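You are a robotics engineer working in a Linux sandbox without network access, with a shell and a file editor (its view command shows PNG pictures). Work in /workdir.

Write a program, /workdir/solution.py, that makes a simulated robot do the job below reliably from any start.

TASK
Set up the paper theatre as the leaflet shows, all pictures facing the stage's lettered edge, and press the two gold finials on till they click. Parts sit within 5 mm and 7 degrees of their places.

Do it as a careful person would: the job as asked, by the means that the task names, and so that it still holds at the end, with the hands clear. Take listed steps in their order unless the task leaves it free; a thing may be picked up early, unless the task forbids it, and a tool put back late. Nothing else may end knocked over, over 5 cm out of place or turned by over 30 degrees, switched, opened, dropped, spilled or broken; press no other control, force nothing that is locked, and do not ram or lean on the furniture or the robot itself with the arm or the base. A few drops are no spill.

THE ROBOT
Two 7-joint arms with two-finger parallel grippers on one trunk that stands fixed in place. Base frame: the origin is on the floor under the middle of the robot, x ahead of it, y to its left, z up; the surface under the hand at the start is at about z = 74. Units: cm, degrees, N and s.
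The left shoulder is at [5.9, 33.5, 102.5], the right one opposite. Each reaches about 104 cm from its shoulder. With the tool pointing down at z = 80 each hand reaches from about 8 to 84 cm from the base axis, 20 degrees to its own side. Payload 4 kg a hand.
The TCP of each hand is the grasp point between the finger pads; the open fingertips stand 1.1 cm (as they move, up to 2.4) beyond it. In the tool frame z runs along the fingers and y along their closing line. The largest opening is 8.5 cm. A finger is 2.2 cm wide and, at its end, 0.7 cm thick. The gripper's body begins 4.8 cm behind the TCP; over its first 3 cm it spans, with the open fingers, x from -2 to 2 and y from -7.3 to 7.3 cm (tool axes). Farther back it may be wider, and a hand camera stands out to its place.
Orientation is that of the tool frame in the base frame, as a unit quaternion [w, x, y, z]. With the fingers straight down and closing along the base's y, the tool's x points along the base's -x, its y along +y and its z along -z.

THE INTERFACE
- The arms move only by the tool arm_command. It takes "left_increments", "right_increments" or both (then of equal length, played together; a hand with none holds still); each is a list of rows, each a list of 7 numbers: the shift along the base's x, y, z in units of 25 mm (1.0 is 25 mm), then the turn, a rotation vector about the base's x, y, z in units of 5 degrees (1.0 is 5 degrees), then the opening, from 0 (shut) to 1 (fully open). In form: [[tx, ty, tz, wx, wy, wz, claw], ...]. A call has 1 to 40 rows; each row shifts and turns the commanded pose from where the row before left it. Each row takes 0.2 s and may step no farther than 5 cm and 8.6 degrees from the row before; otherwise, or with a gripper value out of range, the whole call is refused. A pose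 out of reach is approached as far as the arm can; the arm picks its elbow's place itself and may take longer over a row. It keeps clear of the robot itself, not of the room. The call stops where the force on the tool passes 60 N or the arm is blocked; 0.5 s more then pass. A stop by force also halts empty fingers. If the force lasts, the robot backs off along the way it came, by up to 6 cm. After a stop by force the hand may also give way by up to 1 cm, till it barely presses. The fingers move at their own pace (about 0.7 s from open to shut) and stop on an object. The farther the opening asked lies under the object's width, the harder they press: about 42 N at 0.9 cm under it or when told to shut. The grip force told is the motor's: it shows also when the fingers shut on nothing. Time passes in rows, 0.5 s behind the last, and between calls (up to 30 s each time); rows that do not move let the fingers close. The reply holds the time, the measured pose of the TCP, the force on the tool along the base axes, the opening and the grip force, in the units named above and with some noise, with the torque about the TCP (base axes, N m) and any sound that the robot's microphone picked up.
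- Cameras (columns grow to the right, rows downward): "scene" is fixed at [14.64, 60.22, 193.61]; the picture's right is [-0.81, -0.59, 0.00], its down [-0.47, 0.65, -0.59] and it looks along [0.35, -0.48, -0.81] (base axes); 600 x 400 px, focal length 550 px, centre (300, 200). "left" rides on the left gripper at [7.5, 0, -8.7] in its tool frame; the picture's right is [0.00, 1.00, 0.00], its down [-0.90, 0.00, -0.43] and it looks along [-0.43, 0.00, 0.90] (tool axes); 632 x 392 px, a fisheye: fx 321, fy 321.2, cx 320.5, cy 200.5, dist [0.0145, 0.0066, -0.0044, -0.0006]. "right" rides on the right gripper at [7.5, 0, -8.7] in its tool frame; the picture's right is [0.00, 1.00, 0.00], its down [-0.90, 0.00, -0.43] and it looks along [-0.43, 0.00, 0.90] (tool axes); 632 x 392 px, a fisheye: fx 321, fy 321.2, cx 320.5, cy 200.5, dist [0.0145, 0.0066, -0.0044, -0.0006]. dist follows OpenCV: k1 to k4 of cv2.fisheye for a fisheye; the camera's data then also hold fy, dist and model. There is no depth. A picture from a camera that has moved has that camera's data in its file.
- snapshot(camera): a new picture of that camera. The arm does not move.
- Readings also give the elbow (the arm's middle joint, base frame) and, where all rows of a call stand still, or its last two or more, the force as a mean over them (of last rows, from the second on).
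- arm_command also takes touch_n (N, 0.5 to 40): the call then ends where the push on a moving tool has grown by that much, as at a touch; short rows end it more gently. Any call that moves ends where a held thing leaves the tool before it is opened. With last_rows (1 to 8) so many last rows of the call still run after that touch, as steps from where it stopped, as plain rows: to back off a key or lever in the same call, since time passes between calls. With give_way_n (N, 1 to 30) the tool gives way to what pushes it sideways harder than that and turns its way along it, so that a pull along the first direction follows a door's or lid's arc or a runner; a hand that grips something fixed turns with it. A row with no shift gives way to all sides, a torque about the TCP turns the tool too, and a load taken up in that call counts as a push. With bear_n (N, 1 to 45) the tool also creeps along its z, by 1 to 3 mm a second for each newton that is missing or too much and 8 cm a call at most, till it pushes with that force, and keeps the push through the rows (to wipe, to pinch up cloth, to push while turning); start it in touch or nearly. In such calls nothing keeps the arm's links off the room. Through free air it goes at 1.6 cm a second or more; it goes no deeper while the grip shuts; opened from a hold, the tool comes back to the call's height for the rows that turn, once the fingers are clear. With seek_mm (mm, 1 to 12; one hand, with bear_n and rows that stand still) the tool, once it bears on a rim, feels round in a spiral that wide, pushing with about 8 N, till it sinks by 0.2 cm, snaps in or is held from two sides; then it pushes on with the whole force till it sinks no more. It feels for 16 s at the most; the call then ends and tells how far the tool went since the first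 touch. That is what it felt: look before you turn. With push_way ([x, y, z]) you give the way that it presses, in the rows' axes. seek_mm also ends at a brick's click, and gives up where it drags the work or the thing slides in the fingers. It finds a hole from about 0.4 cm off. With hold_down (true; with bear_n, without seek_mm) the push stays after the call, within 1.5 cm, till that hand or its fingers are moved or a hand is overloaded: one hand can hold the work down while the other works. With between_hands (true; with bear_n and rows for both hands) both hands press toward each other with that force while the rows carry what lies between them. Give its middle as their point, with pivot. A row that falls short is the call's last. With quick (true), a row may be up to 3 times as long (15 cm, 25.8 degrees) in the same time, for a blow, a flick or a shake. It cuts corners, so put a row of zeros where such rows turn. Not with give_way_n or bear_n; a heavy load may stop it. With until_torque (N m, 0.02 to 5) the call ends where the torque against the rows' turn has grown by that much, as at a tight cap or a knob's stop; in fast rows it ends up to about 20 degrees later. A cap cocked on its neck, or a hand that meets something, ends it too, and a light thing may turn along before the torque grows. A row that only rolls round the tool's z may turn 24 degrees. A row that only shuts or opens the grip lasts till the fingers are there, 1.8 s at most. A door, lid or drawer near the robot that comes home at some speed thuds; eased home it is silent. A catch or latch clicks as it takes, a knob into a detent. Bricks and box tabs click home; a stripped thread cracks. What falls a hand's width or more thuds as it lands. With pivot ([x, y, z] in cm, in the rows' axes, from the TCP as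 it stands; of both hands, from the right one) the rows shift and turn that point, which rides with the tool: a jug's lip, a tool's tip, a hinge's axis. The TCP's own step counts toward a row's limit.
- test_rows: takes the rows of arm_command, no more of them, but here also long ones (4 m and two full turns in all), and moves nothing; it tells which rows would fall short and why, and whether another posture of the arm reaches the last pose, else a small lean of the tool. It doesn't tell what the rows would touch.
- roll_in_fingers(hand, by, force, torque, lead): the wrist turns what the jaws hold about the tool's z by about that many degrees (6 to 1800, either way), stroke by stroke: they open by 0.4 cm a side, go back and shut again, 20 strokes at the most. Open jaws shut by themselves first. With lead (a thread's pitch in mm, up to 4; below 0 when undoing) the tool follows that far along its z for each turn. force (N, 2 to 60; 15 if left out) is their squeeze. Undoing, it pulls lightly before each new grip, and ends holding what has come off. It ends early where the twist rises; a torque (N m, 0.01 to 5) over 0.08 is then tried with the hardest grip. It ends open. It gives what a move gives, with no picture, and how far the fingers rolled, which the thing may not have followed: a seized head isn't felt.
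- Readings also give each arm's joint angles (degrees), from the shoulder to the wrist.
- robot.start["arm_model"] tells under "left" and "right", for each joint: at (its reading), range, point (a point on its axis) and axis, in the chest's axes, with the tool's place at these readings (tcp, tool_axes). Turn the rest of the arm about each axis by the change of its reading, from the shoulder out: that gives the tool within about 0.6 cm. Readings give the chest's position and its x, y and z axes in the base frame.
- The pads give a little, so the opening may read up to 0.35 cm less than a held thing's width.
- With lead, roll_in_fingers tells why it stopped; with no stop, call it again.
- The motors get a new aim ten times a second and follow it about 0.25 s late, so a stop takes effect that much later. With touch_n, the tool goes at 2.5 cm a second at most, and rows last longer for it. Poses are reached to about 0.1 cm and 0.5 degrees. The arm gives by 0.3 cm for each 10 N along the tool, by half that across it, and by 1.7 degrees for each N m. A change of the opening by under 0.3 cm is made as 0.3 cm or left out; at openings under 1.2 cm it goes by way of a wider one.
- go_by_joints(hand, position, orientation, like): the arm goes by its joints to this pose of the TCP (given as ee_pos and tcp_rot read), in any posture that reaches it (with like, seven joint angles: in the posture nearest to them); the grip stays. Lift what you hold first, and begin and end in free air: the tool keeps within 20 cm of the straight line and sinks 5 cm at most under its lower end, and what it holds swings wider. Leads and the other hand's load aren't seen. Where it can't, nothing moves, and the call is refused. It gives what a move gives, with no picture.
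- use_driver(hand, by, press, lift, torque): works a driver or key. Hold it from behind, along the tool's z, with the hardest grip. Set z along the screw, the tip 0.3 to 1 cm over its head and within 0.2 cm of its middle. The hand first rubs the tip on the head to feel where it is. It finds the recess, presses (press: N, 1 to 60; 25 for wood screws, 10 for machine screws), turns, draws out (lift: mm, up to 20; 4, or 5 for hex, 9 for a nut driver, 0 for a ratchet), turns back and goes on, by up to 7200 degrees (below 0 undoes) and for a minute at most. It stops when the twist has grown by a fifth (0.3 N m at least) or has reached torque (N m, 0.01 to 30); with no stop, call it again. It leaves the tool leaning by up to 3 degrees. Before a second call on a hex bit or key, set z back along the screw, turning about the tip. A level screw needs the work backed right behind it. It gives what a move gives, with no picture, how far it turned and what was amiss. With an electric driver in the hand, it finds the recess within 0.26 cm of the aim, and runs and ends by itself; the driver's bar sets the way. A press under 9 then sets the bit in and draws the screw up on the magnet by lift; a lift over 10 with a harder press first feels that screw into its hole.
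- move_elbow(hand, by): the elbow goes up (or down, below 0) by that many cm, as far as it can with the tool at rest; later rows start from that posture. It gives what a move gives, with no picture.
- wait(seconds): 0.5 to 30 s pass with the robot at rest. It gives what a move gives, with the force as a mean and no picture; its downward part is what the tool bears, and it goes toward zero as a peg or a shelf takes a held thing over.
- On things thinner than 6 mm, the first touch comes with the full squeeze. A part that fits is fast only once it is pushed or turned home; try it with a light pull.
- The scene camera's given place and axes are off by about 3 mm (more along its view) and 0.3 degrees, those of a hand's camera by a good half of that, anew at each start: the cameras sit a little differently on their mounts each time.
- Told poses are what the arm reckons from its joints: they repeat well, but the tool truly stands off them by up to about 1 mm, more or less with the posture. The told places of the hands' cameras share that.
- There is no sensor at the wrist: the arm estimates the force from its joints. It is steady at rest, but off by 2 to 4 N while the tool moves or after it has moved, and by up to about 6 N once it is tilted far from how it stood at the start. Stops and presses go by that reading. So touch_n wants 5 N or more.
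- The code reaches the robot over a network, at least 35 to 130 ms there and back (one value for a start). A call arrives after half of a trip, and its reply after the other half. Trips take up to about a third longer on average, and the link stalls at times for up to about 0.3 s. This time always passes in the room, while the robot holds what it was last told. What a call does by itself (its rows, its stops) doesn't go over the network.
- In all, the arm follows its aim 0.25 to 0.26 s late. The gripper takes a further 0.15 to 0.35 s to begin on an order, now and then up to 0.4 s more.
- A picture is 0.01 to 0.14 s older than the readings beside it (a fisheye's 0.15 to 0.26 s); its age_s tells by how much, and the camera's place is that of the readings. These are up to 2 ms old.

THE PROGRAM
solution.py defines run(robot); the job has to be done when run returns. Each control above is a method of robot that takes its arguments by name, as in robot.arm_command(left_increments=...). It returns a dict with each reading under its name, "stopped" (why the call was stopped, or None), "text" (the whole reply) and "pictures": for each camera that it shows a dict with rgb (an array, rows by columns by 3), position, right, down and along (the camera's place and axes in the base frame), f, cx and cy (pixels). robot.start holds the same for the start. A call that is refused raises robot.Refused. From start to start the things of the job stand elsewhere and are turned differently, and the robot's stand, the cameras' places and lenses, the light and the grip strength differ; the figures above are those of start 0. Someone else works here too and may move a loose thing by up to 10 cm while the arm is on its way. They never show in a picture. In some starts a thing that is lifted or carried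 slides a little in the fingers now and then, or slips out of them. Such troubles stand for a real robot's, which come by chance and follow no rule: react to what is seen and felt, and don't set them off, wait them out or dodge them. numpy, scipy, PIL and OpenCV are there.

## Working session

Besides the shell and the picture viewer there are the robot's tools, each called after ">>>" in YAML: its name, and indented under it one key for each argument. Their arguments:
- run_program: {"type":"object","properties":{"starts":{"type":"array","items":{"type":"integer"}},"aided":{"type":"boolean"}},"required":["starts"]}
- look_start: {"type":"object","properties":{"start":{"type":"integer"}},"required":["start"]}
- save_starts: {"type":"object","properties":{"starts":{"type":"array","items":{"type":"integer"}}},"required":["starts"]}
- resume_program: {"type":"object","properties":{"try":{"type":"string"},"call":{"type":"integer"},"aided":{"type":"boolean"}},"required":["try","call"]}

Start 0 reads:
time: 0.0
left_ee_pos: [50.11, 20.92, 105.32]
left_tcp_rot: [0.001, 0.003, 1.0, 0.002]
left_wrist_force: [0.0, 0.0, 0.0]
left_moment: [0.0, 0.0, 0.0]
left_opening: 8.51
left_grasp_force: 0.0
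left_joint angles: [-11.8, 26.3, -43.5, 78.5, 18.2, 82.2, 149.2]
left_elbow: [23.69, 37.4, 140.4]
right_ee_pos: [42.57, -17.46, 108.2]
right_tcp_rot: [0.0, 0.0, 1.0, 0.0]
right_wrist_force: [0.0, 0.0, 0.0]
right_moment: [0.0, 0.0, 0.0]
right_opening: 8.51
right_grasp_force: 0.0
right_joint angles: [-11.2, 16.9, -46.1, 85.3, 12.1, 82.9, 144.8]
right_elbow: [17.4, -36.0, 142.91]
chest position: [0.0, 0.01, 102.48]
chest axes: [[1.0, 0.0004, 0.0], [-0.0004, 1.0, 0.0], [0.0, 0.0, 1.0]]
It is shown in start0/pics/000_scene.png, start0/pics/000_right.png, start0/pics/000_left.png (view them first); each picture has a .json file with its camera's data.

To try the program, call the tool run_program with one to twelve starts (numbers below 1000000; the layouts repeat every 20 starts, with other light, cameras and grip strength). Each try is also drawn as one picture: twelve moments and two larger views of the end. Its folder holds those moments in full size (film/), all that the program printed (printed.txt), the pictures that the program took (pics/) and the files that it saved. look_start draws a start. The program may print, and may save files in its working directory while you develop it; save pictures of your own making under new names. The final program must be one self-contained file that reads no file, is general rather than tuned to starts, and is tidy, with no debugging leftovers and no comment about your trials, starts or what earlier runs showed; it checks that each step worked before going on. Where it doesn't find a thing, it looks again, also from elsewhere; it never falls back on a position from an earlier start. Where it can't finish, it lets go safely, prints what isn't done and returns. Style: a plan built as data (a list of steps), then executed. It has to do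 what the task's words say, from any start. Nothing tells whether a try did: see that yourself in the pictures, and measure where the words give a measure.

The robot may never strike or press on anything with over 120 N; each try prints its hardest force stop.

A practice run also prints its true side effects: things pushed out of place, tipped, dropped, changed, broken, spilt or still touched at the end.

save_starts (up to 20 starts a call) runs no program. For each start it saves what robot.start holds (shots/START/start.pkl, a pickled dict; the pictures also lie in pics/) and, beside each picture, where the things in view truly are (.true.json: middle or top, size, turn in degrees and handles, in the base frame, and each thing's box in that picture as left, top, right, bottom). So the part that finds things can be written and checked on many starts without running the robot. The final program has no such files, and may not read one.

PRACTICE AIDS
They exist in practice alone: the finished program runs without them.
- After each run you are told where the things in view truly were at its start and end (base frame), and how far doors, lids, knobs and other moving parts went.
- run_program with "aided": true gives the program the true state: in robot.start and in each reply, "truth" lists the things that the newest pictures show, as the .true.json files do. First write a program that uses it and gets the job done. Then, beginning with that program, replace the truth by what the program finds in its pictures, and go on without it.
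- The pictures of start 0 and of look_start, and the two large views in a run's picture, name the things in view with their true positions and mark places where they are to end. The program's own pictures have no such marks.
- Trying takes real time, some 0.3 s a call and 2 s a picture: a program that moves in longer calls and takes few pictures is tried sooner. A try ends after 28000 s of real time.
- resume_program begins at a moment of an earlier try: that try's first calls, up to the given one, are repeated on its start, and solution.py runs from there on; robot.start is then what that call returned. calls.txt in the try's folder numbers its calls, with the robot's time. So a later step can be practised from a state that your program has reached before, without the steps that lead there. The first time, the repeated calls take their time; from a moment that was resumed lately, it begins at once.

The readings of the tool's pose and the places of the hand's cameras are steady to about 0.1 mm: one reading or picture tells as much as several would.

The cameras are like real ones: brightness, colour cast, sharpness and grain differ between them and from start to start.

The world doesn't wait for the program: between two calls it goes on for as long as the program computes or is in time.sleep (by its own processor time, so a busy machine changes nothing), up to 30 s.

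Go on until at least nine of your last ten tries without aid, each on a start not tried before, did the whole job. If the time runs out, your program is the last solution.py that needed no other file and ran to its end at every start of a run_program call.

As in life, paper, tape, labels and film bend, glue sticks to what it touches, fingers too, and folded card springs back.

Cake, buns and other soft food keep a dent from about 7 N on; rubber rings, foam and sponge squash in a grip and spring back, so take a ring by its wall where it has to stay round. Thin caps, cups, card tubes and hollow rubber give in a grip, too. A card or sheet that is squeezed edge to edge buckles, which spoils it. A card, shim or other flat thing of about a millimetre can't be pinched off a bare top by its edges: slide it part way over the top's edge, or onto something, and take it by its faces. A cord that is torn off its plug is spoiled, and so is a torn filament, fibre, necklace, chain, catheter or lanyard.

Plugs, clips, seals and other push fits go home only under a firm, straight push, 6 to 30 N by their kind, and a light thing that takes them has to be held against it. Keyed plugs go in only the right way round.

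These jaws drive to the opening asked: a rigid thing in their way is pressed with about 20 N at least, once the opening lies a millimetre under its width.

```bash
cd /workdir; ls -laR . | head -50; nproc; free -g; python3 -c "import cv2, scipy, numpy; print(cv2.__version__, scipy.__version__, numpy.__version__)"; python3 --version
```

```text
.:
total 16
drwxr-xr-x  4 agent agent 4096 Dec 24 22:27 .
drwxr-xr-x 22 root  root  4096 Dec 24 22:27 ..
drwxr-xr-x  2 agent agent 4096 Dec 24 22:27 pics
drwxr-xr-x  3 agent agent 4096 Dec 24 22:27 start0

./pics:
total 8
drwxr-xr-x 2 agent agent 4096 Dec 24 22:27 .
drwxr-xr-x 4 agent agent 4096 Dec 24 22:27 ..

./start0:
total 12
drwxr-xr-x 3 agent agent 4096 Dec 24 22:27 .
drwxr-xr-x 4 agent agent 4096 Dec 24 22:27 ..
drwxr-xr-x 2 agent agent 4096 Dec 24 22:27 pics

./start0/pics:
total 1076
drwxr-xr-x 2 agent agent   4096 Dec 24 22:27 .
drwxr-xr-x 3 agent agent   4096 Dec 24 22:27 ..
-rw-r--r-- 1 agent agent    270 Jan  1  1970 000_left.json
-rw-r--r-- 1 agent agent 381972 Jan  1  1970 000_left.png
-rw-r--r-- 1 agent agent    272 Jan  1  1970 000_right.json
-rw-r--r-- 1 agent agent 303167 Jan  1  1970 000_right.png
-rw-r--r-- 1 agent agent    196 Jan  1  1970 000_scene.json
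-rw-r--r-- 1 agent agent 386914 Jan  1  1970 000_scene.png
2
               total        used        free      shared  buff/cache   available
Mem:               3           0           3           0           0           3
Swap:              0           0           0
4.12.0 1.16.1 2.3.5
Python 3.13.15
```

View /workdir/start0/pics/000_scene.png

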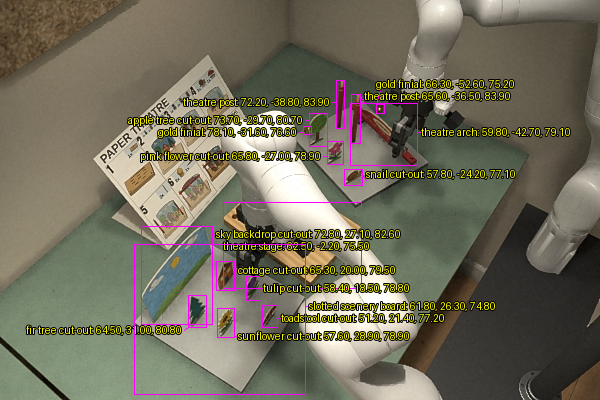

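View /workdir/start0/pics/000_left.png

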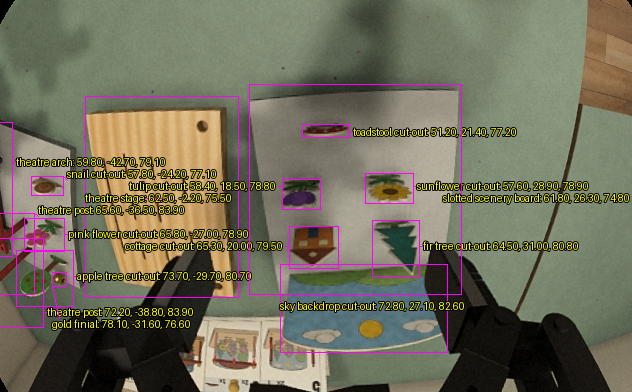

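View /workdir/start0/pics/000_right.png

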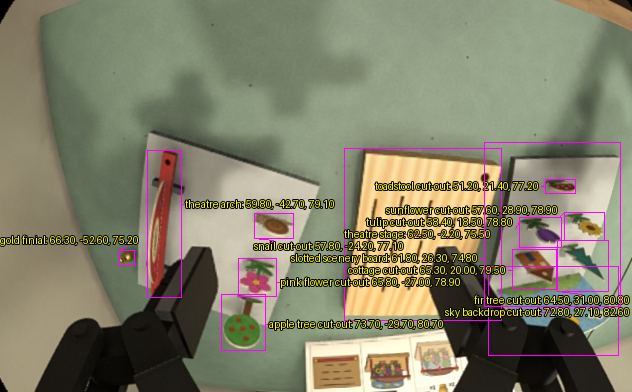

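>>> save_starts:
  starts: [0,1,2,3,4,5,6,7,8,9,10,11,12,13,14,15,16,17,18,19]

```text
shots/0: start.pkl, pics/000_scene.true.json, pics/000_right.true.json, pics/000_left.true.json
shots/1: start.pkl, pics/000_scene.true.json, pics/000_right.true.json, pics/000_left.true.json
shots/2: start.pkl, pics/000_scene.true.json, pics/000_right.true.json, pics/000_left.true.json
shots/3: start.pkl, pics/000_scene.true.json, pics/000_right.true.json, pics/000_left.true.json
shots/4: start.pkl, pics/000_scene.true.json, pics/000_right.true.json, pics/000_left.true.json
shots/5: start.pkl, pics/000_scene.true.json, pics/000_right.true.json, pics/000_left.true.json
shots/6: start.pkl, pics/000_scene.true.json, pics/000_right.true.json, pics/000_left.true.json
shots/7: start.pkl, pics/000_scene.true.json, pics/000_right.true.json, pics/000_left.true.json
shots/8: start.pkl, pics/000_scene.true.json, pics/000_right.true.json, pics/000_left.true.json
shots/9: start.pkl, pics/000_scene.true.json, pics/000_right.true.json, pics/000_left.true.json
shots/10: start.pkl, pics/000_scene.true.json, pics/000_right.true.json, pics/000_left.true.json
shots/11: start.pkl, pics/000_scene.true.json, pics/000_right.true.json, pics/000_left.true.json
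shots/12: start.pkl, pics/000_scene.true.json, pics/000_right.true.json, pics/000_left.true.json
shots/13: start.pkl, pics/000_scene.true.json, pics/000_right.true.json, pics/000_left.true.json
shots/14: start.pkl, pics/000_scene.true.json, pics/000_right.true.json, pics/000_left.true.json
shots/15: start.pkl, pics/000_scene.true.json, pics/000_right.true.json, pics/000_left.true.json
shots/16: start.pkl, pics/000_scene.true.json, pics/000_right.true.json, pics/000_left.true.json
shots/17: start.pkl, pics/000_scene.true.json, pics/000_right.true.json, pics/000_left.true.json
shots/18: start.pkl, pics/000_scene.true.json, pics/000_right.true.json, pics/000_left.true.json
shots/19: start.pkl, pics/000_scene.true.json, pics/000_right.true.json, pics/000_left.true.json
```

```bash
cd /workdir; cat start0/pics/*.json; ls -R shots | head -40
```

```text
{"position": [42.58, 20.95, 114.04], "right": [0.0049, 1.0, 0.0031], "down": [0.9021, -0.0058, 0.4316], "along": [0.4317, 0.0007, -0.9021], "f": 321.0, "cx": 320.5, "cy": 200.5, "fy": 321.2, "dist": [0.0145, 0.0066, -0.0044, -0.0006], "model": "fisheye", "age_s": 0.238}{"position": [35.07, -17.53, 116.93], "right": [-0.0008, 1.0, -0.0004], "down": [0.9025, 0.0009, 0.4308], "along": [0.4308, 0.0001, -0.9025], "f": 321.0, "cx": 320.5, "cy": 200.5, "fy": 321.2, "dist": [0.0145, 0.0066, -0.0044, -0.0006], "model": "fisheye", "age_s": 0.243}{"position": [14.64, 60.22, 193.61], "right": [-0.809, -0.5878, 0.0], "down": [-0.4739, 0.6523, -0.5916], "along": [0.3477, -0.4786, -0.8063], "f": 549.5, "cx": 300.0, "cy": 200.0, "age_s": 0.037}shots:
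0
1
10
11
12
13
14
15
16
17
18
19
2
3
4
5
6
7
8
9

shots/0:
pics
start.pkl

shots/0/pics:
000_left.json
000_left.png
000_left.true.json
000_right.json
000_right.png
000_right.true.json
000_scene.json
000_scene.png
000_scene.true.json

shots/1:
pics
start.pkl
```

```bash
cd /workdir; cat shots/0/pics/000_scene.true.json; echo; python3 -c "
import pickle
d=pickle.load(open('shots/0/start.pkl','rb'))
for k,v in d.items():
    if k=='pictures':
        for c,p in v.items(): print(c,{a:(b if a!='rgb' else b.shape) for a,b in p.items()})
    else: print(k,':',v)
"
```

```text
{"time_s": 0.0, "things": [{"name": "theatre stage", "centre": [62.5, -2.2, 75.5], "size": [29.0, 20.5, 3.0], "yaw": 176.0, "tilt": 0, "foot_top_z": [74.0, 77.0], "box": [223, 202, 361, 288]}, {"name": "sky backdrop cut-out", "centre": [72.8, 27.1, 82.6], "size": [21.9, 0.3, 16.3], "yaw": -86.0, "tilt": 0, "foot_top_z": [74.4, 90.7], "box": [141, 226, 212, 324]}, {"name": "apple tree cut-out", "centre": [73.7, -29.7, 80.7], "size": [6.1, 0.3, 12.5], "yaw": -109.0, "tilt": 2, "foot_top_z": [74.4, 87.0], "box": [309, 113, 327, 146]}, {"name": "cottage cut-out", "centre": [65.3, 20.0, 79.5], "size": [6.1, 0.3, 10.1], "yaw": -86.0, "tilt": 0, "foot_top_z": [74.4, 84.5], "box": [216, 261, 234, 290]}, {"name": "fir tree cut-out", "centre": [64.5, 31.0, 80.8], "size": [5.9, 0.3, 12.7], "yaw": -86.0, "tilt": 0, "foot_top_z": [74.4, 87.1], "box": [188, 295, 206, 327]}, {"name": "pink flower cut-out", "centre": [65.8, -27.0, 78.9], "size": [4.9, 0.3, 8.9], "yaw": -109.0, "tilt": 0, "foot_top_z": [74.4, 83.3], "box": [327, 141, 343, 164]}, {"name": "sunflower cut-out", "centre": [57.6, 28.9, 78.9], "size": [4.9, 0.3, 8.9], "yaw": -86.0, "tilt": 0, "foot_top_z": [74.4, 83.3], "box": [217, 308, 234, 337]}, {"name":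 "tulip cut-out", "centre": [58.4, 18.5, 78.8], "size": [4.7, 0.3, 8.7], "yaw": -86.0, "tilt": 0, "foot_top_z": [74.4, 83.1], "box": [246, 276, 259, 300]}, {"name": "toadstool cut-out", "centre": [51.2, 21.4, 77.2], "size": [5.5, 0.3, 5.5], "yaw": -86.0, "tilt": 0, "foot_top_z": [74.4, 79.9], "box": [262, 305, 277, 327]}, {"name": "snail cut-out", "centre": [57.8, -24.2, 77.1], "size": [5.7, 0.3, 5.4], "yaw": -109.0, "tilt": 0, "foot_top_z": [74.4, 79.8], "box": [344, 169, 362, 185]}, {"name": "theatre post", "centre": [72.2, -38.8, 83.9], "size": [1.4, 1.4, 19.0], "yaw": -109.0, "tilt": 0, "foot_top_z": [74.4, 93.4], "box": [336, 80, 344, 128]}, {"name": "theatre post", "centre": [65.6, -36.5, 83.9], "size": [1.4, 1.4, 19.0], "yaw": -109.0, "tilt": 0, "foot_top_z": [74.4, 93.4], "box": [351, 94, 360, 143]}, {"name": "theatre arch", "centre": [59.8, -42.7, 79.1], "size": [27.6, 2.0, 4.7], "yaw": 161.0, "tilt": 0, "foot_top_z": [76.8, 81.5], "box": [350, 103, 417, 165]}, {"name": "gold finial", "centre": [78.1, -31.6, 76.6], "size": [2.2, 2.2, 2.6], "yaw": -38.0, "tilt": 95, "foot_top_z": [75.3, 78.0], "box": [303, 126, 311, 134]}, {"name": "gold finial", "centre": [66.3, -52.6, 75.2], "size": [2.2, 2.2, 2.6], "yaw": -74.0, "tilt": 160, "foot_top_z": [73.5, 76.9], "box": [376, 104, 384, 113]}, {"name": "slotted scenery board", "centre": [61.8, 26.3, 74.8], "size": [26.0, 30.0, 1.6], "yaw": -86.0, "tilt": 0, "foot_top_z": [74.0, 75.6], "box": [134, 244, 305, 394]}]}
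stopped : None
text : time: 0.0
left_ee_pos: [50.11, 20.92, 105.32]
left_tcp_rot: [0.001, 0.003, 1.0, 0.002]
left_wrist_force: [0.0, 0.0, 0.0]
left_moment: [0.0, 0.0, 0.0]
left_opening: 8.51
left_grasp_force: 0.0
left_joint angles: [-11.8, 26.3, -43.5, 78.5, 18.2, 82.2, 149.2]
left_elbow: [23.69, 37.4, 140.4]
right_ee_pos: [42.57, -17.46, 108.2]
right_tcp_rot: [0.0, 0.0, 1.0, 0.0]
right_wrist_force: [0.0, 0.0, 0.0]
right_moment: [0.0, 0.0, 0.0]
right_opening: 8.51
right_grasp_force: 0.0
right_joint angles: [-11.2, 16.9, -46.1, 85.3, 12.1, 82.9, 144.8]
right_elbow: [17.4, -36.0, 142.91]
chest position: [0.0, 0.01, 102.48]
chest axes: [[1.0, 0.0004, 0.0], [-0.0004, 1.0, 0.0], [0.0, 0.0, 1.0]]
time : 0.0
left_ee_pos : [50.11, 20.92, 105.32]
left_tcp_rot : [0.001, 0.003, 1.0, 0.002]
left_wrist_force : [0.0, 0.0, 0.0]
left_moment : [0.0, 0.0, 0.0]
left_opening : 8.51
left_grasp_force : 0.0
left_joint angles : [-11.8, 26.3, -43.5, 78.5, 18.2, 82.2, 149.2]
left_elbow : [23.69, 37.4, 140.4]
right_ee_pos : [42.57, -17.46, 108.2]
right_tcp_rot : [0.0, 0.0, 1.0, 0.0]
right_wrist_force : [0.0, 0.0, 0.0]
right_moment : [0.0, 0.0, 0.0]
right_opening : 8.51
right_grasp_force : 0.0
right_joint angles : [-11.2, 16.9, -46.1, 85.3, 12.1, 82.9, 144.8]
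right_elbow : [17.4, -36.0, 142.91]
chest position : [0.0, 0.01, 102.48]
chest axes : [[1.0, 0.0004, 0.0], [-0.0004, 1.0, 0.0], [0.0, 0.0, 1.0]]
scene {'position': array([ 14.64,  60.22, 193.61]), 'right': array([-0.809 , -0.5878,  0.    ]), 'down': array([-0.4739,  0.6523, -0.5916]), 'along': array([ 0.3477, -0.4786, -0.8063]), 'f': 549.5, 'cx': 300.0, 'cy': 200.0, 'age_s': 0.037, 'rgb': (400, 600, 3)}
right {'position': array([ 35.07, -17.53, 116.93]), 'right': array([-8.e-04,  1.e+00, -4.e-04]), 'down': array([9.025e-01, 9.000e-04, 4.308e-01]), 'along': array([ 4.308e-01,  1.000e-04, -9.025e-01]), 'f': 321.0, 'cx': 320.5, 'cy': 200.5, 'fy': 321.2, 'dist': array([ 0.0145,  0.0066, -0.0044, -0.0006]), 'model': 'fisheye', 'age_s': 0.243, 'rgb': (392, 632, 3)}
left {'position': array([ 42.58,  20.95, 114.04]), 'right': array([0.0049, 1.    , 0.0031]), 'down': array([ 0.9021, -0.0058,  0.4316]), 'along': array([ 4.317e-01,  7.000e-04, -9.021e-01]), 'f': 321.0, 'cx': 320.5, 'cy': 200.5, 'fy': 321.2, 'dist': array([ 0.0145,  0.0066, -0.0044, -0.0006]), 'model': 'fisheye', 'age_s': 0.238, 'rgb': (392, 632, 3)}
arm_model : {'left': {'at': [-11.81, 26.34, -43.54, 78.55, 18.21, 82.17, 149.17], 'range': [[-175.0, 175.0], [-126.0, 126.0], [-175.0, 175.0], [2.0, 145.0], [-175.0, 175.0], [-117.0, 117.0], [-175.0, 175.0]], 'point': [[6.0, 33.0, -12.84], [5.89, 33.53, 0.0], [14.9, 36.06, 18.85], [23.74, 37.44, 37.9], [41.12, 26.22, 35.24], [50.09, 20.78, 33.78], [50.1, 20.83, 17.04]], 'axis': [[0.0, 0.0, -1.0], [-0.2046, 0.9788, 0.0], [0.4343, 0.0908, 0.8962], [0.456, 0.8359, -0.3056], [0.8476, -0.5126, -0.1373], [0.5179, 0.8554, 0.0041], [0.0012, 0.0041, -1.0]], 'slides': [False, False, False, False, False, False, False], 'tcp': [50.11, 20.89, 2.83], 'tool_axes': [[-1.0, 0.0064, -0.0012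], [0.0064, 1.0, 0.0041], [0.0012, 0.0041, -1.0]]}, 'right': {'at': [-11.16, 16.88, -46.07, 85.35, 12.14, 82.9, 144.8], 'range': [[-175.0, 175.0], [-126.0, 126.0], [-175.0, 175.0], [2.0, 145.0], [-175.0, 175.0], [-117.0, 117.0], [-175.0, 175.0]], 'point': [[6.0, -33.0, -12.84], [5.9, -33.53, 0.0], [11.77, -35.33, 20.13], [17.42, -36.0, 40.4], [33.98, -23.56, 37.96], [42.56, -17.49, 36.66], [42.55, -17.47, 19.91]], 'axis': [[0.0, 0.0, 1.0], [0.1935, 0.9811, 0.0], [-0.2849, 0.0562, -0.9569], [-0.5419, 0.814, 0.2091], [-0.8112, -0.5717, 0.1232], [-0.576, 0.8174, 0.0005], [-0.0001, -0.0007, 1.0]], 'slides': [False, False, False, False, False, False, False], 'tcp': [42.55, -17.46, 5.71], 'tool_axes': [[-1.0, 0.0006, -0.0001], [0.0006, 1.0, 0.0007], [0.0001, 0.0007, -1.0]]}}
```

```bash
cd /workdir; mkdir -p tmp; python3 -c "
import cv2
im=cv2.imread('shots/0/pics/000_scene.png')
cv2.imwrite('tmp/a.png',cv2.resize(im[30:400,80:450],None,fx=3.2,fy=3.2,interpolation=cv2.INTER_CUBIC))
"
```

```text
(no output)
```

View /workdir/tmp/a.png

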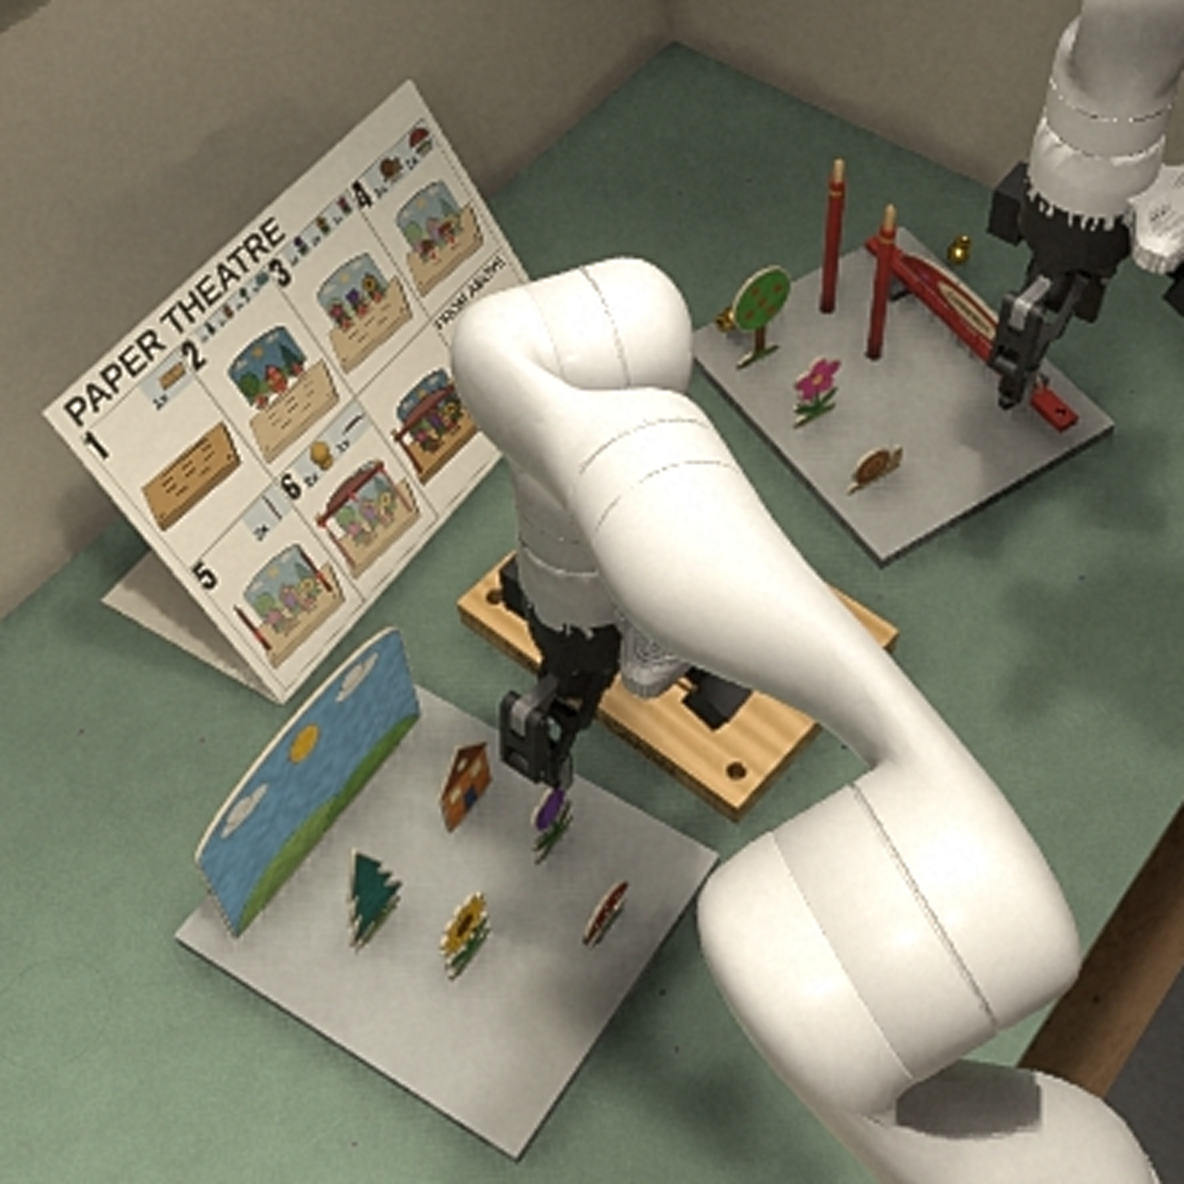

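```bash
cd /workdir; python3 -c "
import cv2, numpy as np
for k in range(2):
    ims=[cv2.imread(f'shots/{i}/pics/000_scene.png') for i in range(k*10,k*10+10)]
    for i,im in enumerate(ims): cv2.putText(im,str(k*10+i),(5,30),0,1,(0,255,255),2)
    ims+= [np.zeros_like(ims[0])]*2
    cv2.imwrite(f'tmp/m{k}.png',np.vstack([np.hstack(ims[r*3:r*3+3]) for r in range(4)]))
"
python3 - <<'E'
import json
for i in range(20):
    th={}
    L=[]
    for c in ['scene','left','right']:
        for t in json.load(open(f'/workdir/shots/{i}/pics/000_{c}.true.json'))['things']:
            key=(t['name'],tuple(t['centre']))
            if key not in th: th[key]=t
    print('--',i)
    if i<4:
      for t in th.values(): print('  ',t['name'],t['centre'],t['size'],t['yaw'],t['tilt'],t['foot_top_z'])
    else:
      print('  '+' | '.join(f"{t['name'].replace(' cut-out','').replace('theatre ','')} {t['centre'][0]:.0f},{t['centre'][1]:.0f},{t['centre'][2]:.1f} y{t['yaw']:.0f}" for t in th.values()))
E
```

```text
-- 0
   theatre stage [62.5, -2.2, 75.5] [29.0, 20.5, 3.0] 176.0 0 [74.0, 77.0]
   sky backdrop cut-out [72.8, 27.1, 82.6] [21.9, 0.3, 16.3] -86.0 0 [74.4, 90.7]
   apple tree cut-out [73.7, -29.7, 80.7] [6.1, 0.3, 12.5] -109.0 2 [74.4, 87.0]
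   cottage cut-out [65.3, 20.0, 79.5] [6.1, 0.3, 10.1] -86.0 0 [74.4, 84.5]
   fir tree cut-out [64.5, 31.0, 80.8] [5.9, 0.3, 12.7] -86.0 0 [74.4, 87.1]
   pink flower cut-out [65.8, -27.0, 78.9] [4.9, 0.3, 8.9] -109.0 0 [74.4, 83.3]
   sunflower cut-out [57.6, 28.9, 78.9] [4.9, 0.3, 8.9] -86.0 0 [74.4, 83.3]
   tulip cut-out [58.4, 18.5, 78.8] [4.7, 0.3, 8.7] -86.0 0 [74.4, 83.1]
   toadstool cut-out [51.2, 21.4, 77.2] [5.5, 0.3, 5.5] -86.0 0 [74.4, 79.9]
   snail cut-out [57.8, -24.2, 77.1] [5.7, 0.3, 5.4] -109.0 0 [74.4, 79.8]
   theatre post [72.2, -38.8, 83.9] [1.4, 1.4, 19.0] -109.0 0 [74.4, 93.4]
   theatre post [65.6, -36.5, 83.9] [1.4, 1.4, 19.0] -109.0 0 [74.4, 93.4]
   theatre arch [59.8, -42.7, 79.1] [27.6, 2.0, 4.7] 161.0 0 [76.8, 81.5]
   gold finial [78.1, -31.6, 76.6] [2.2, 2.2, 2.6] -38.0 95 [75.3, 78.0]
   gold finial [66.3, -52.6, 75.2] [2.2, 2.2, 2.6] -74.0 160 [73.5, 76.9]
   slotted scenery board [61.8, 26.3, 74.8] [26.0, 30.0, 1.6] -86.0 0 [74.0, 75.6]
-- 1
   theatre stage [61.8, 0.5, 75.5] [29.0, 20.5, 3.0] 12.0 0 [74.0, 77.0]
   sky backdrop cut-out [73.6, 32.2, 82.6] [21.9, 0.3, 16.3] -97.0 0 [74.4, 90.7]
   apple tree cut-out [70.7, -27.6, 80.7] [6.1, 0.3, 12.5] -87.0 2 [74.4, 87.0]
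   cottage cut-out [64.9, 26.7, 79.5] [6.1, 0.3, 10.1] -97.0 0 [74.4, 84.5]
   fir tree cut-out [66.2, 37.6, 80.8] [5.9, 0.3, 12.7] -97.0 0 [74.4, 87.1]
   pink flower cut-out [62.3, -28.0, 78.9] [4.9, 0.3, 8.9] -87.0 0 [74.4, 83.3]
   sunflower cut-out [59.1, 37.0, 78.9] [4.9, 0.3, 8.9] -97.0 0 [74.4, 83.3]
   tulip cut-out [57.8, 26.6, 78.8] [4.7, 0.3, 8.7] -97.0 0 [74.4, 83.1]
   toadstool cut-out [51.3, 30.9, 77.2] [5.5, 0.3, 5.5] -97.0 0 [74.4, 79.9]
   snail cut-out [53.9, -28.5, 77.1] [5.7, 0.3, 5.4] -87.0 0 [74.4, 79.8]
   theatre post [72.8, -36.4, 83.9] [1.4, 1.4, 19.0] -87.0 0 [74.4, 93.4]
   theatre post [65.9, -36.8, 83.9] [1.4, 1.4, 19.0] -87.0 0 [74.4, 93.4]
   theatre arch [62.8, -44.8, 79.1] [27.6, 2.0, 4.7] -177.0 0 [76.8, 81.5]
   gold finial [50.8, -26.4, 76.6] [2.2, 2.2, 2.6] -16.0 95 [75.3, 78.0]
   gold finial [71.8, -18.7, 75.0] [2.2, 2.2, 2.6] 7.0 80 [73.4, 76.7]
   slotted scenery board [62.7, 33.5, 74.8] [26.0, 30.0, 1.6] -97.0 0 [74.0, 75.6]
-- 2
   theatre stage [62.3, -3.3, 75.5] [29.0, 20.5, 3.0] 13.0 0 [74.0, 77.0]
   sky backdrop cut-out [74.0, 28.2, 82.6] [21.9, 0.3, 16.3] -83.0 0 [74.4, 90.7]
   apple tree cut-out [70.1, -27.0, 80.7] [6.1, 0.3, 12.5] -91.0 2 [74.4, 87.0]
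   cottage cut-out [66.8, 20.8, 79.5] [6.1, 0.3, 10.1] -83.0 0 [74.4, 84.5]
   fir tree cut-out [65.5, 31.7, 80.8] [5.9, 0.3, 12.7] -83.0 0 [74.4, 87.1]
   pink flower cut-out [61.8, -26.9, 78.9] [4.9, 0.3, 8.9] -91.0 0 [74.4, 83.3]
   sunflower cut-out [58.7, 29.4, 78.9] [4.9, 0.3, 8.9] -83.0 0 [74.4, 83.3]
   tulip cut-out [60.0, 19.0, 78.8] [4.7, 0.3, 8.7] -83.0 0 [74.4, 83.1]
   toadstool cut-out [52.6, 21.6, 77.2] [5.5, 0.3, 5.5] -83.0 0 [74.4, 79.9]
   snail cut-out [53.3, -26.8, 77.1] [5.7, 0.3, 5.4] -91.0 0 [74.4, 79.8]
   theatre post [71.6, -36.1, 83.9] [1.4, 1.4, 19.0] -91.0 0 [74.4, 93.4]
   theatre post [64.6, -36.0, 83.9] [1.4, 1.4, 19.0] -91.0 0 [74.4, 93.4]
   theatre arch [61.0, -43.7, 79.1] [27.6, 2.0, 4.7] 179.0 0 [76.8, 81.5]
   gold finial [49.8, -37.2, 76.6] [2.2, 2.2, 2.6] 46.0 95 [75.3, 78.0]
   gold finial [65.1, -24.6, 76.6] [2.2, 2.2, 2.6] -16.0 95 [75.3, 78.0]
   arch parts board [61.1, -35.4, 75.4] [26.0, 30.0, 2.8] -91.0 0 [74.0, 76.8]
-- 3
   theatre stage [56.0, -0.8, 75.5] [29.0, 20.5, 3.0] -153.0 0 [74.0, 77.0]
   sky backdrop cut-out [75.1, 31.9, 82.6] [21.9, 0.3, 16.3] -88.0 0 [74.4, 90.7]
   apple tree cut-out [74.1, -24.0, 80.7] [6.1, 0.3, 12.5] -90.0 2 [74.4, 87.0]
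   cottage cut-out [67.4, 25.1, 79.5] [6.1, 0.3, 10.1] -88.0 0 [74.4, 84.5]
   fir tree cut-out [67.0, 36.1, 80.8] [5.9, 0.3, 12.7] -88.0 0 [74.4, 87.1]
   pink flower cut-out [65.8, -24.0, 78.9] [4.9, 0.3, 8.9] -90.0 0 [74.4, 83.3]
   sunflower cut-out [60.0, 34.4, 78.9] [4.9, 0.3, 8.9] -88.0 0 [74.4, 83.3]
   tulip cut-out [60.4, 23.9, 78.8] [4.7, 0.3, 8.7] -88.0 0 [74.4, 83.1]
   toadstool cut-out [53.3, 27.2, 77.2] [5.5, 0.3, 5.5] -88.0 0 [74.4, 79.9]
   snail cut-out [57.3, -24.0, 77.1] [5.7, 0.3, 5.4] -90.0 0 [74.4, 79.8]
   theatre post [75.8, -33.0, 83.9] [1.4, 1.4, 19.0] -90.0 0 [74.4, 93.4]
   theatre post [68.8, -33.0, 83.9] [1.4, 1.4, 19.0] -90.0 0 [74.4, 93.4]
   theatre arch [65.3, -40.8, 79.1] [27.6, 2.0, 4.7] -180.0 0 [76.8, 81.5]
   gold finial [50.9, -22.1, 76.6] [2.2, 2.2, 2.6] 152.0 95 [75.3, 78.0]
   gold finial [57.0, -34.9, 76.6] [2.2, 2.2, 2.6] 64.0 95 [75.3, 78.0]
   slotted scenery board [64.1, 31.6, 74.8] [26.0, 30.0, 1.6] -88.0 0 [74.0, 75.6]
-- 4
  stage 63,3,75.5 y162 | sky backdrop 75,36,82.6 y-90 | apple tree 66,-22,80.7 y-100 | cottage 67,29,79.5 y-90 | fir tree 67,40,80.8 y-90 | pink flower 58,-20,78.9 y-100 | sunflower 60,39,78.9 y-90 | tulip 60,28,78.8 y-90 | toadstool 53,32,77.2 y-90 | snail 50,-19,77.1 y-100 | post 66,-31,83.9 y-100 | post 60,-30,83.9 y-100 | arch 55,-37,79.1 y170 | gold finial 52,-40,76.6 y147 | gold finial 62,-22,76.6 y7 | arch parts board 56,-28,75.4 y-100
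-- 5
  stage 55,-1,75.5 y18 | sky backdrop 74,31,82.6 y-90 | apple tree 75,-26,80.7 y-93 | cottage 66,24,79.5 y-90 | fir tree 66,35,80.8 y-90 | pink flower 66,-25,78.9 y-93 | sunflower 60,34,78.9 y-90 | tulip 60,23,78.8 y-90 | toadstool 52,27,77.2 y-90 | snail 58,-25,77.1 y-93 | post 76,-35,83.9 y-93 | post 69,-34,83.9 y-93 | arch 65,-42,79.1 y177 | gold finial 72,-28,76.6 y-44 | gold finial 61,-35,76.6 y-135 | arch parts board 65,-34,75.4 y-93
-- 6
  stage 59,-0,75.5 y95 | sky backdrop 79,34,82.6 y-91 | apple tree 73,-25,80.7 y-91 | cottage 71,28,79.5 y-91 | fir tree 71,39,80.8 y-91 | pink flower 64,-25,78.9 y-91 | sunflower 64,38,78.9 y-91 | tulip 64,27,78.8 y-91 | toadstool 57,31,77.2 y-91 | snail 56,-25,77.1 y-91 | post 74,-34,83.9 y-91 | post 67,-34,83.9 y-91 | arch 64,-42,79.1 y179 | gold finial 59,-21,76.6 y-159 | gold finial 66,-46,76.6 y-143 | arch parts board 64,-34,75.4 y-91
-- 7
  stage 63,-2,75.5 y-97 | sky backdrop 72,33,82.6 y-89 | apple tree 74,-24,80.7 y-90 | cottage 64,26,79.5 y-89 | fir tree 64,37,80.8 y-89 | pink flower 66,-24,78.9 y-90 | sunflower 56,36,78.9 y-89 | tulip 57,25,78.8 y-89 | toadstool 50,29,77.2 y-89 | snail 57,-24,77.1 y-90 | post 76,-33,83.9 y-90 | post 69,-33,83.9 y-90 | arch 65,-41,79.1 y-180 | gold finial 74,-47,75.2 y-117 | gold finial 53,-26,76.6 y129 | slotted scenery board 60,33,74.8 y-89
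-- 8
  stage 62,-2,75.5 y-12 | sky backdrop 76,33,82.6 y-91 | apple tree 72,-27,80.7 y-94 | cottage 68,27,79.5 y-91 | fir tree 68,38,80.8 y-91 | pink flower 63,-26,78.9 y-94 | sunflower 61,36,78.9 y-91 | tulip 61,26,78.8 y-91 | toadstool 54,30,77.2 y-91 | snail 55,-25,77.1 y-94 | post 72,-36,83.9 y-94 | post 66,-35,83.9 y-94 | arch 62,-43,79.1 y176 | gold finial 50,-46,76.7 y-117 | gold finial 60,-18,75.3 y98 | arch parts board 62,-34,75.4 y-94
-- 9
  stage 60,-2,75.5 y28 | sky backdrop 72,34,82.6 y-84 | apple tree 73,-26,80.7 y-88 | cottage 65,26,79.5 y-84 | fir tree 64,37,80.8 y-84 | pink flower 65,-27,78.9 y-88 | sunflower 57,35,78.9 y-84 | tulip 58,24,78.8 y-84 | toadstool 51,27,77.2 y-84 | snail 56,-27,77.1 y-88 | post 75,-35,83.9 y-88 | post 68,-36,83.9 y-88 | arch 65,-44,79.1 y-178 | gold finial 70,-24,76.6 y-18 | gold finial 50,-28,76.6 y-108 | arch parts board 64,-35,75.4 y-88
-- 10
  stage 60,-2,75.5 y1 | sky backdrop 74,27,82.6 y-102 | apple tree 70,-27,80.7 y-99 | cottage 64,22,79.5 y-102 | fir tree 67,33,80.8 y-102 | pink flower 61,-26,78.9 y-99 | sunflower 60,33,78.9 y-102 | tulip 57,22,78.8 y-102 | toadstool 51,27,77.2 y-102 | snail 53,-24,77.1 y-99 | post 70,-36,83.9 y-99 | post 63,-35,83.9 y-99 | arch 58,-42,79.1 y171 | gold finial 75,-32,76.6 y159 | gold finial 55,-31,76.6 y156 | arch parts board 60,-34,75.4 y-99
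-- 11
  stage 67,2,75.5 y-91 | sky backdrop 75,37,82.6 y-94 | apple tree 73,-21,80.7 y-89 | cottage 67,31,79.5 y-94 | fir tree 68,42,80.8 y-94 | pink flower 65,-21,78.9 y-89 | sunflower 60,41,78.9 y-94 | tulip 60,31,78.8 y-94 | toadstool 53,35,77.2 y-94 | snail 56,-21,77.1 y-89 | post 75,-30,83.9 y-89 | post 68,-30,83.9 y-89 | arch 64,-38,79.1 y-179 | gold finial 69,-19,76.6 y75 | gold finial 62,-22,76.6 y42 | arch parts board 64,-29,75.4 y-89
-- 12
  stage 57,-1,75.5 y8 | sky backdrop 76,32,82.6 y-90 | apple tree 73,-30,80.7 y-101 | cottage 68,25,79.5 y-90 | fir tree 68,36,80.8 y-90 | pink flower 65,-28,78.9 y-101 | sunflower 61,35,78.9 y-90 | tulip 61,24,78.8 y-90 | toadstool 54,28,77.2 y-90 | snail 57,-26,77.1 y-101 | post 73,-39,83.9 y-101 | post 66,-38,83.9 y-101 | arch 61,-44,79.1 y169 | gold finial 60,-32,76.6 y-59 | gold finial 71,-27,76.6 y144 | arch parts board 63,-36,75.4 y-101
-- 13
  stage 65,0,75.5 y11 | sky backdrop 76,31,82.6 y-95 | apple tree 70,-26,80.7 y-92 | cottage 68,25,79.5 y-95 | fir tree 68,36,80.8 y-95 | pink flower 62,-26,78.9 y-92 | sunflower 61,35,78.9 y-95 | tulip 60,25,78.8 y-95 | toadstool 54,29,77.2 y-95 | snail 54,-26,77.1 y-92 | post 72,-36,83.9 y-92 | post 65,-35,83.9 y-92 | arch 61,-43,79.1 y178 | gold finial 60,-17,75.0 y-159 | gold finial 65,-28,76.6 y149 | arch parts board 61,-35,75.4 y-92
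-- 14
  stage 62,2,75.5 y-87 | sky backdrop 71,39,82.6 y-78 | apple tree 73,-23,80.7 y-94 | cottage 64,31,79.5 y-78 | fir tree 62,42,80.8 y-78 | pink flower 65,-22,78.9 y-94 | sunflower 55,39,78.9 y-78 | tulip 57,29,78.8 y-78 | toadstool 50,31,77.2 y-78 | snail 56,-22,77.1 y-94 | post 74,-32,83.9 y-94 | post 67,-32,83.9 y-94 | arch 63,-39,79.1 y176 | gold finial 59,-29,76.6 y136 | gold finial 87,-35,75.0 y118 | slotted scenery board 60,37,74.8 y-78
-- 15
  stage 63,-6,75.5 y-171 | sky backdrop 75,24,82.6 y-94 | apple tree 74,-30,80.7 y-89 | cottage 67,18,79.5 y-94 | fir tree 67,29,80.8 y-94 | pink flower 66,-30,78.9 y-89 | sunflower 60,28,78.9 y-94 | tulip 60,18,78.8 y-94 | toadstool 53,22,77.2 y-94 | snail 57,-30,77.1 y-89 | post 76,-38,83.9 y-89 | post 69,-39,83.9 y-89 | arch 65,-46,79.1 y-179 | gold finial 79,-38,76.6 y-106 | gold finial 52,-37,76.6 y-10 | slotted scenery board 64,25,74.8 y-94
-- 16
  stage 61,-2,75.5 y-88 | sky backdrop 73,33,82.6 y-91 | apple tree 69,-25,80.7 y-80 | cottage 65,27,79.5 y-91 | fir tree 65,38,80.8 y-91 | pink flower 61,-26,78.9 y-80 | sunflower 58,36,78.9 y-91 | tulip 58,26,78.8 y-91 | toadstool 51,30,77.2 y-91 | snail 53,-28,77.1 y-80 | post 72,-34,83.9 y-80 | post 66,-35,83.9 y-80 | arch 64,-43,79.1 y-170 | gold finial 64,-23,76.6 y77 | gold finial 49,-25,76.6 y157 | arch parts board 62,-35,75.4 y-80
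-- 17
  stage 64,2,75.5 y-6 | sky backdrop 75,31,82.6 y-92 | apple tree 69,-23,80.7 y-79 | cottage 67,25,79.5 y-92 | fir tree 67,36,80.8 y-92 | pink flower 61,-24,78.9 y-79 | sunflower 60,34,78.9 y-92 | tulip 60,24,78.8 y-92 | toadstool 53,27,77.2 y-92 | snail 52,-26,77.1 y-79 | post 72,-31,83.9 y-79 | post 65,-33,83.9 y-79 | arch 64,-41,79.1 y-169 | gold finial 66,-24,76.6 y169 | gold finial 67,-44,76.6 y164 | arch parts board 62,-33,75.4 y-79
-- 18
  stage 55,-3,75.5 y-16 | sky backdrop 72,32,82.6 y-82 | apple tree 74,-24,80.7 y-90 | cottage 66,24,79.5 y-82 | fir tree 64,35,80.8 y-82 | pink flower 66,-24,78.9 y-90 | sunflower 57,33,78.9 y-82 | tulip 59,22,78.8 y-82 | toadstool 51,25,77.2 y-82 | snail 57,-24,77.1 y-90 | post 76,-33,83.9 y-90 | post 69,-33,83.9 y-90 | arch 65,-41,79.1 y180 | gold finial 47,-29,75.0 y125 | gold finial 56,-30,76.6 y-170 | slotted scenery board 62,30,74.8 y-82
-- 19
  stage 62,-2,75.5 y-96 | sky backdrop 74,31,82.6 y-95 | apple tree 76,-29,80.7 y-89 | cottage 66,25,79.5 y-95 | fir tree 67,36,80.8 y-95 | pink flower 67,-29,78.9 y-89 | sunflower 60,35,78.9 y-95 | tulip 58,25,78.8 y-95 | toadstool 52,29,77.2 y-95 | snail 59,-29,77.1 y-89 | post 78,-38,83.9 y-89 | post 70,-38,83.9 y-89 | arch 67,-46,79.1 y-179 | gold finial 56,-29,76.6 y-47 | gold finial 67,-38,76.6 y-179 | arch parts board 67,-37,75.4 y-89
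```

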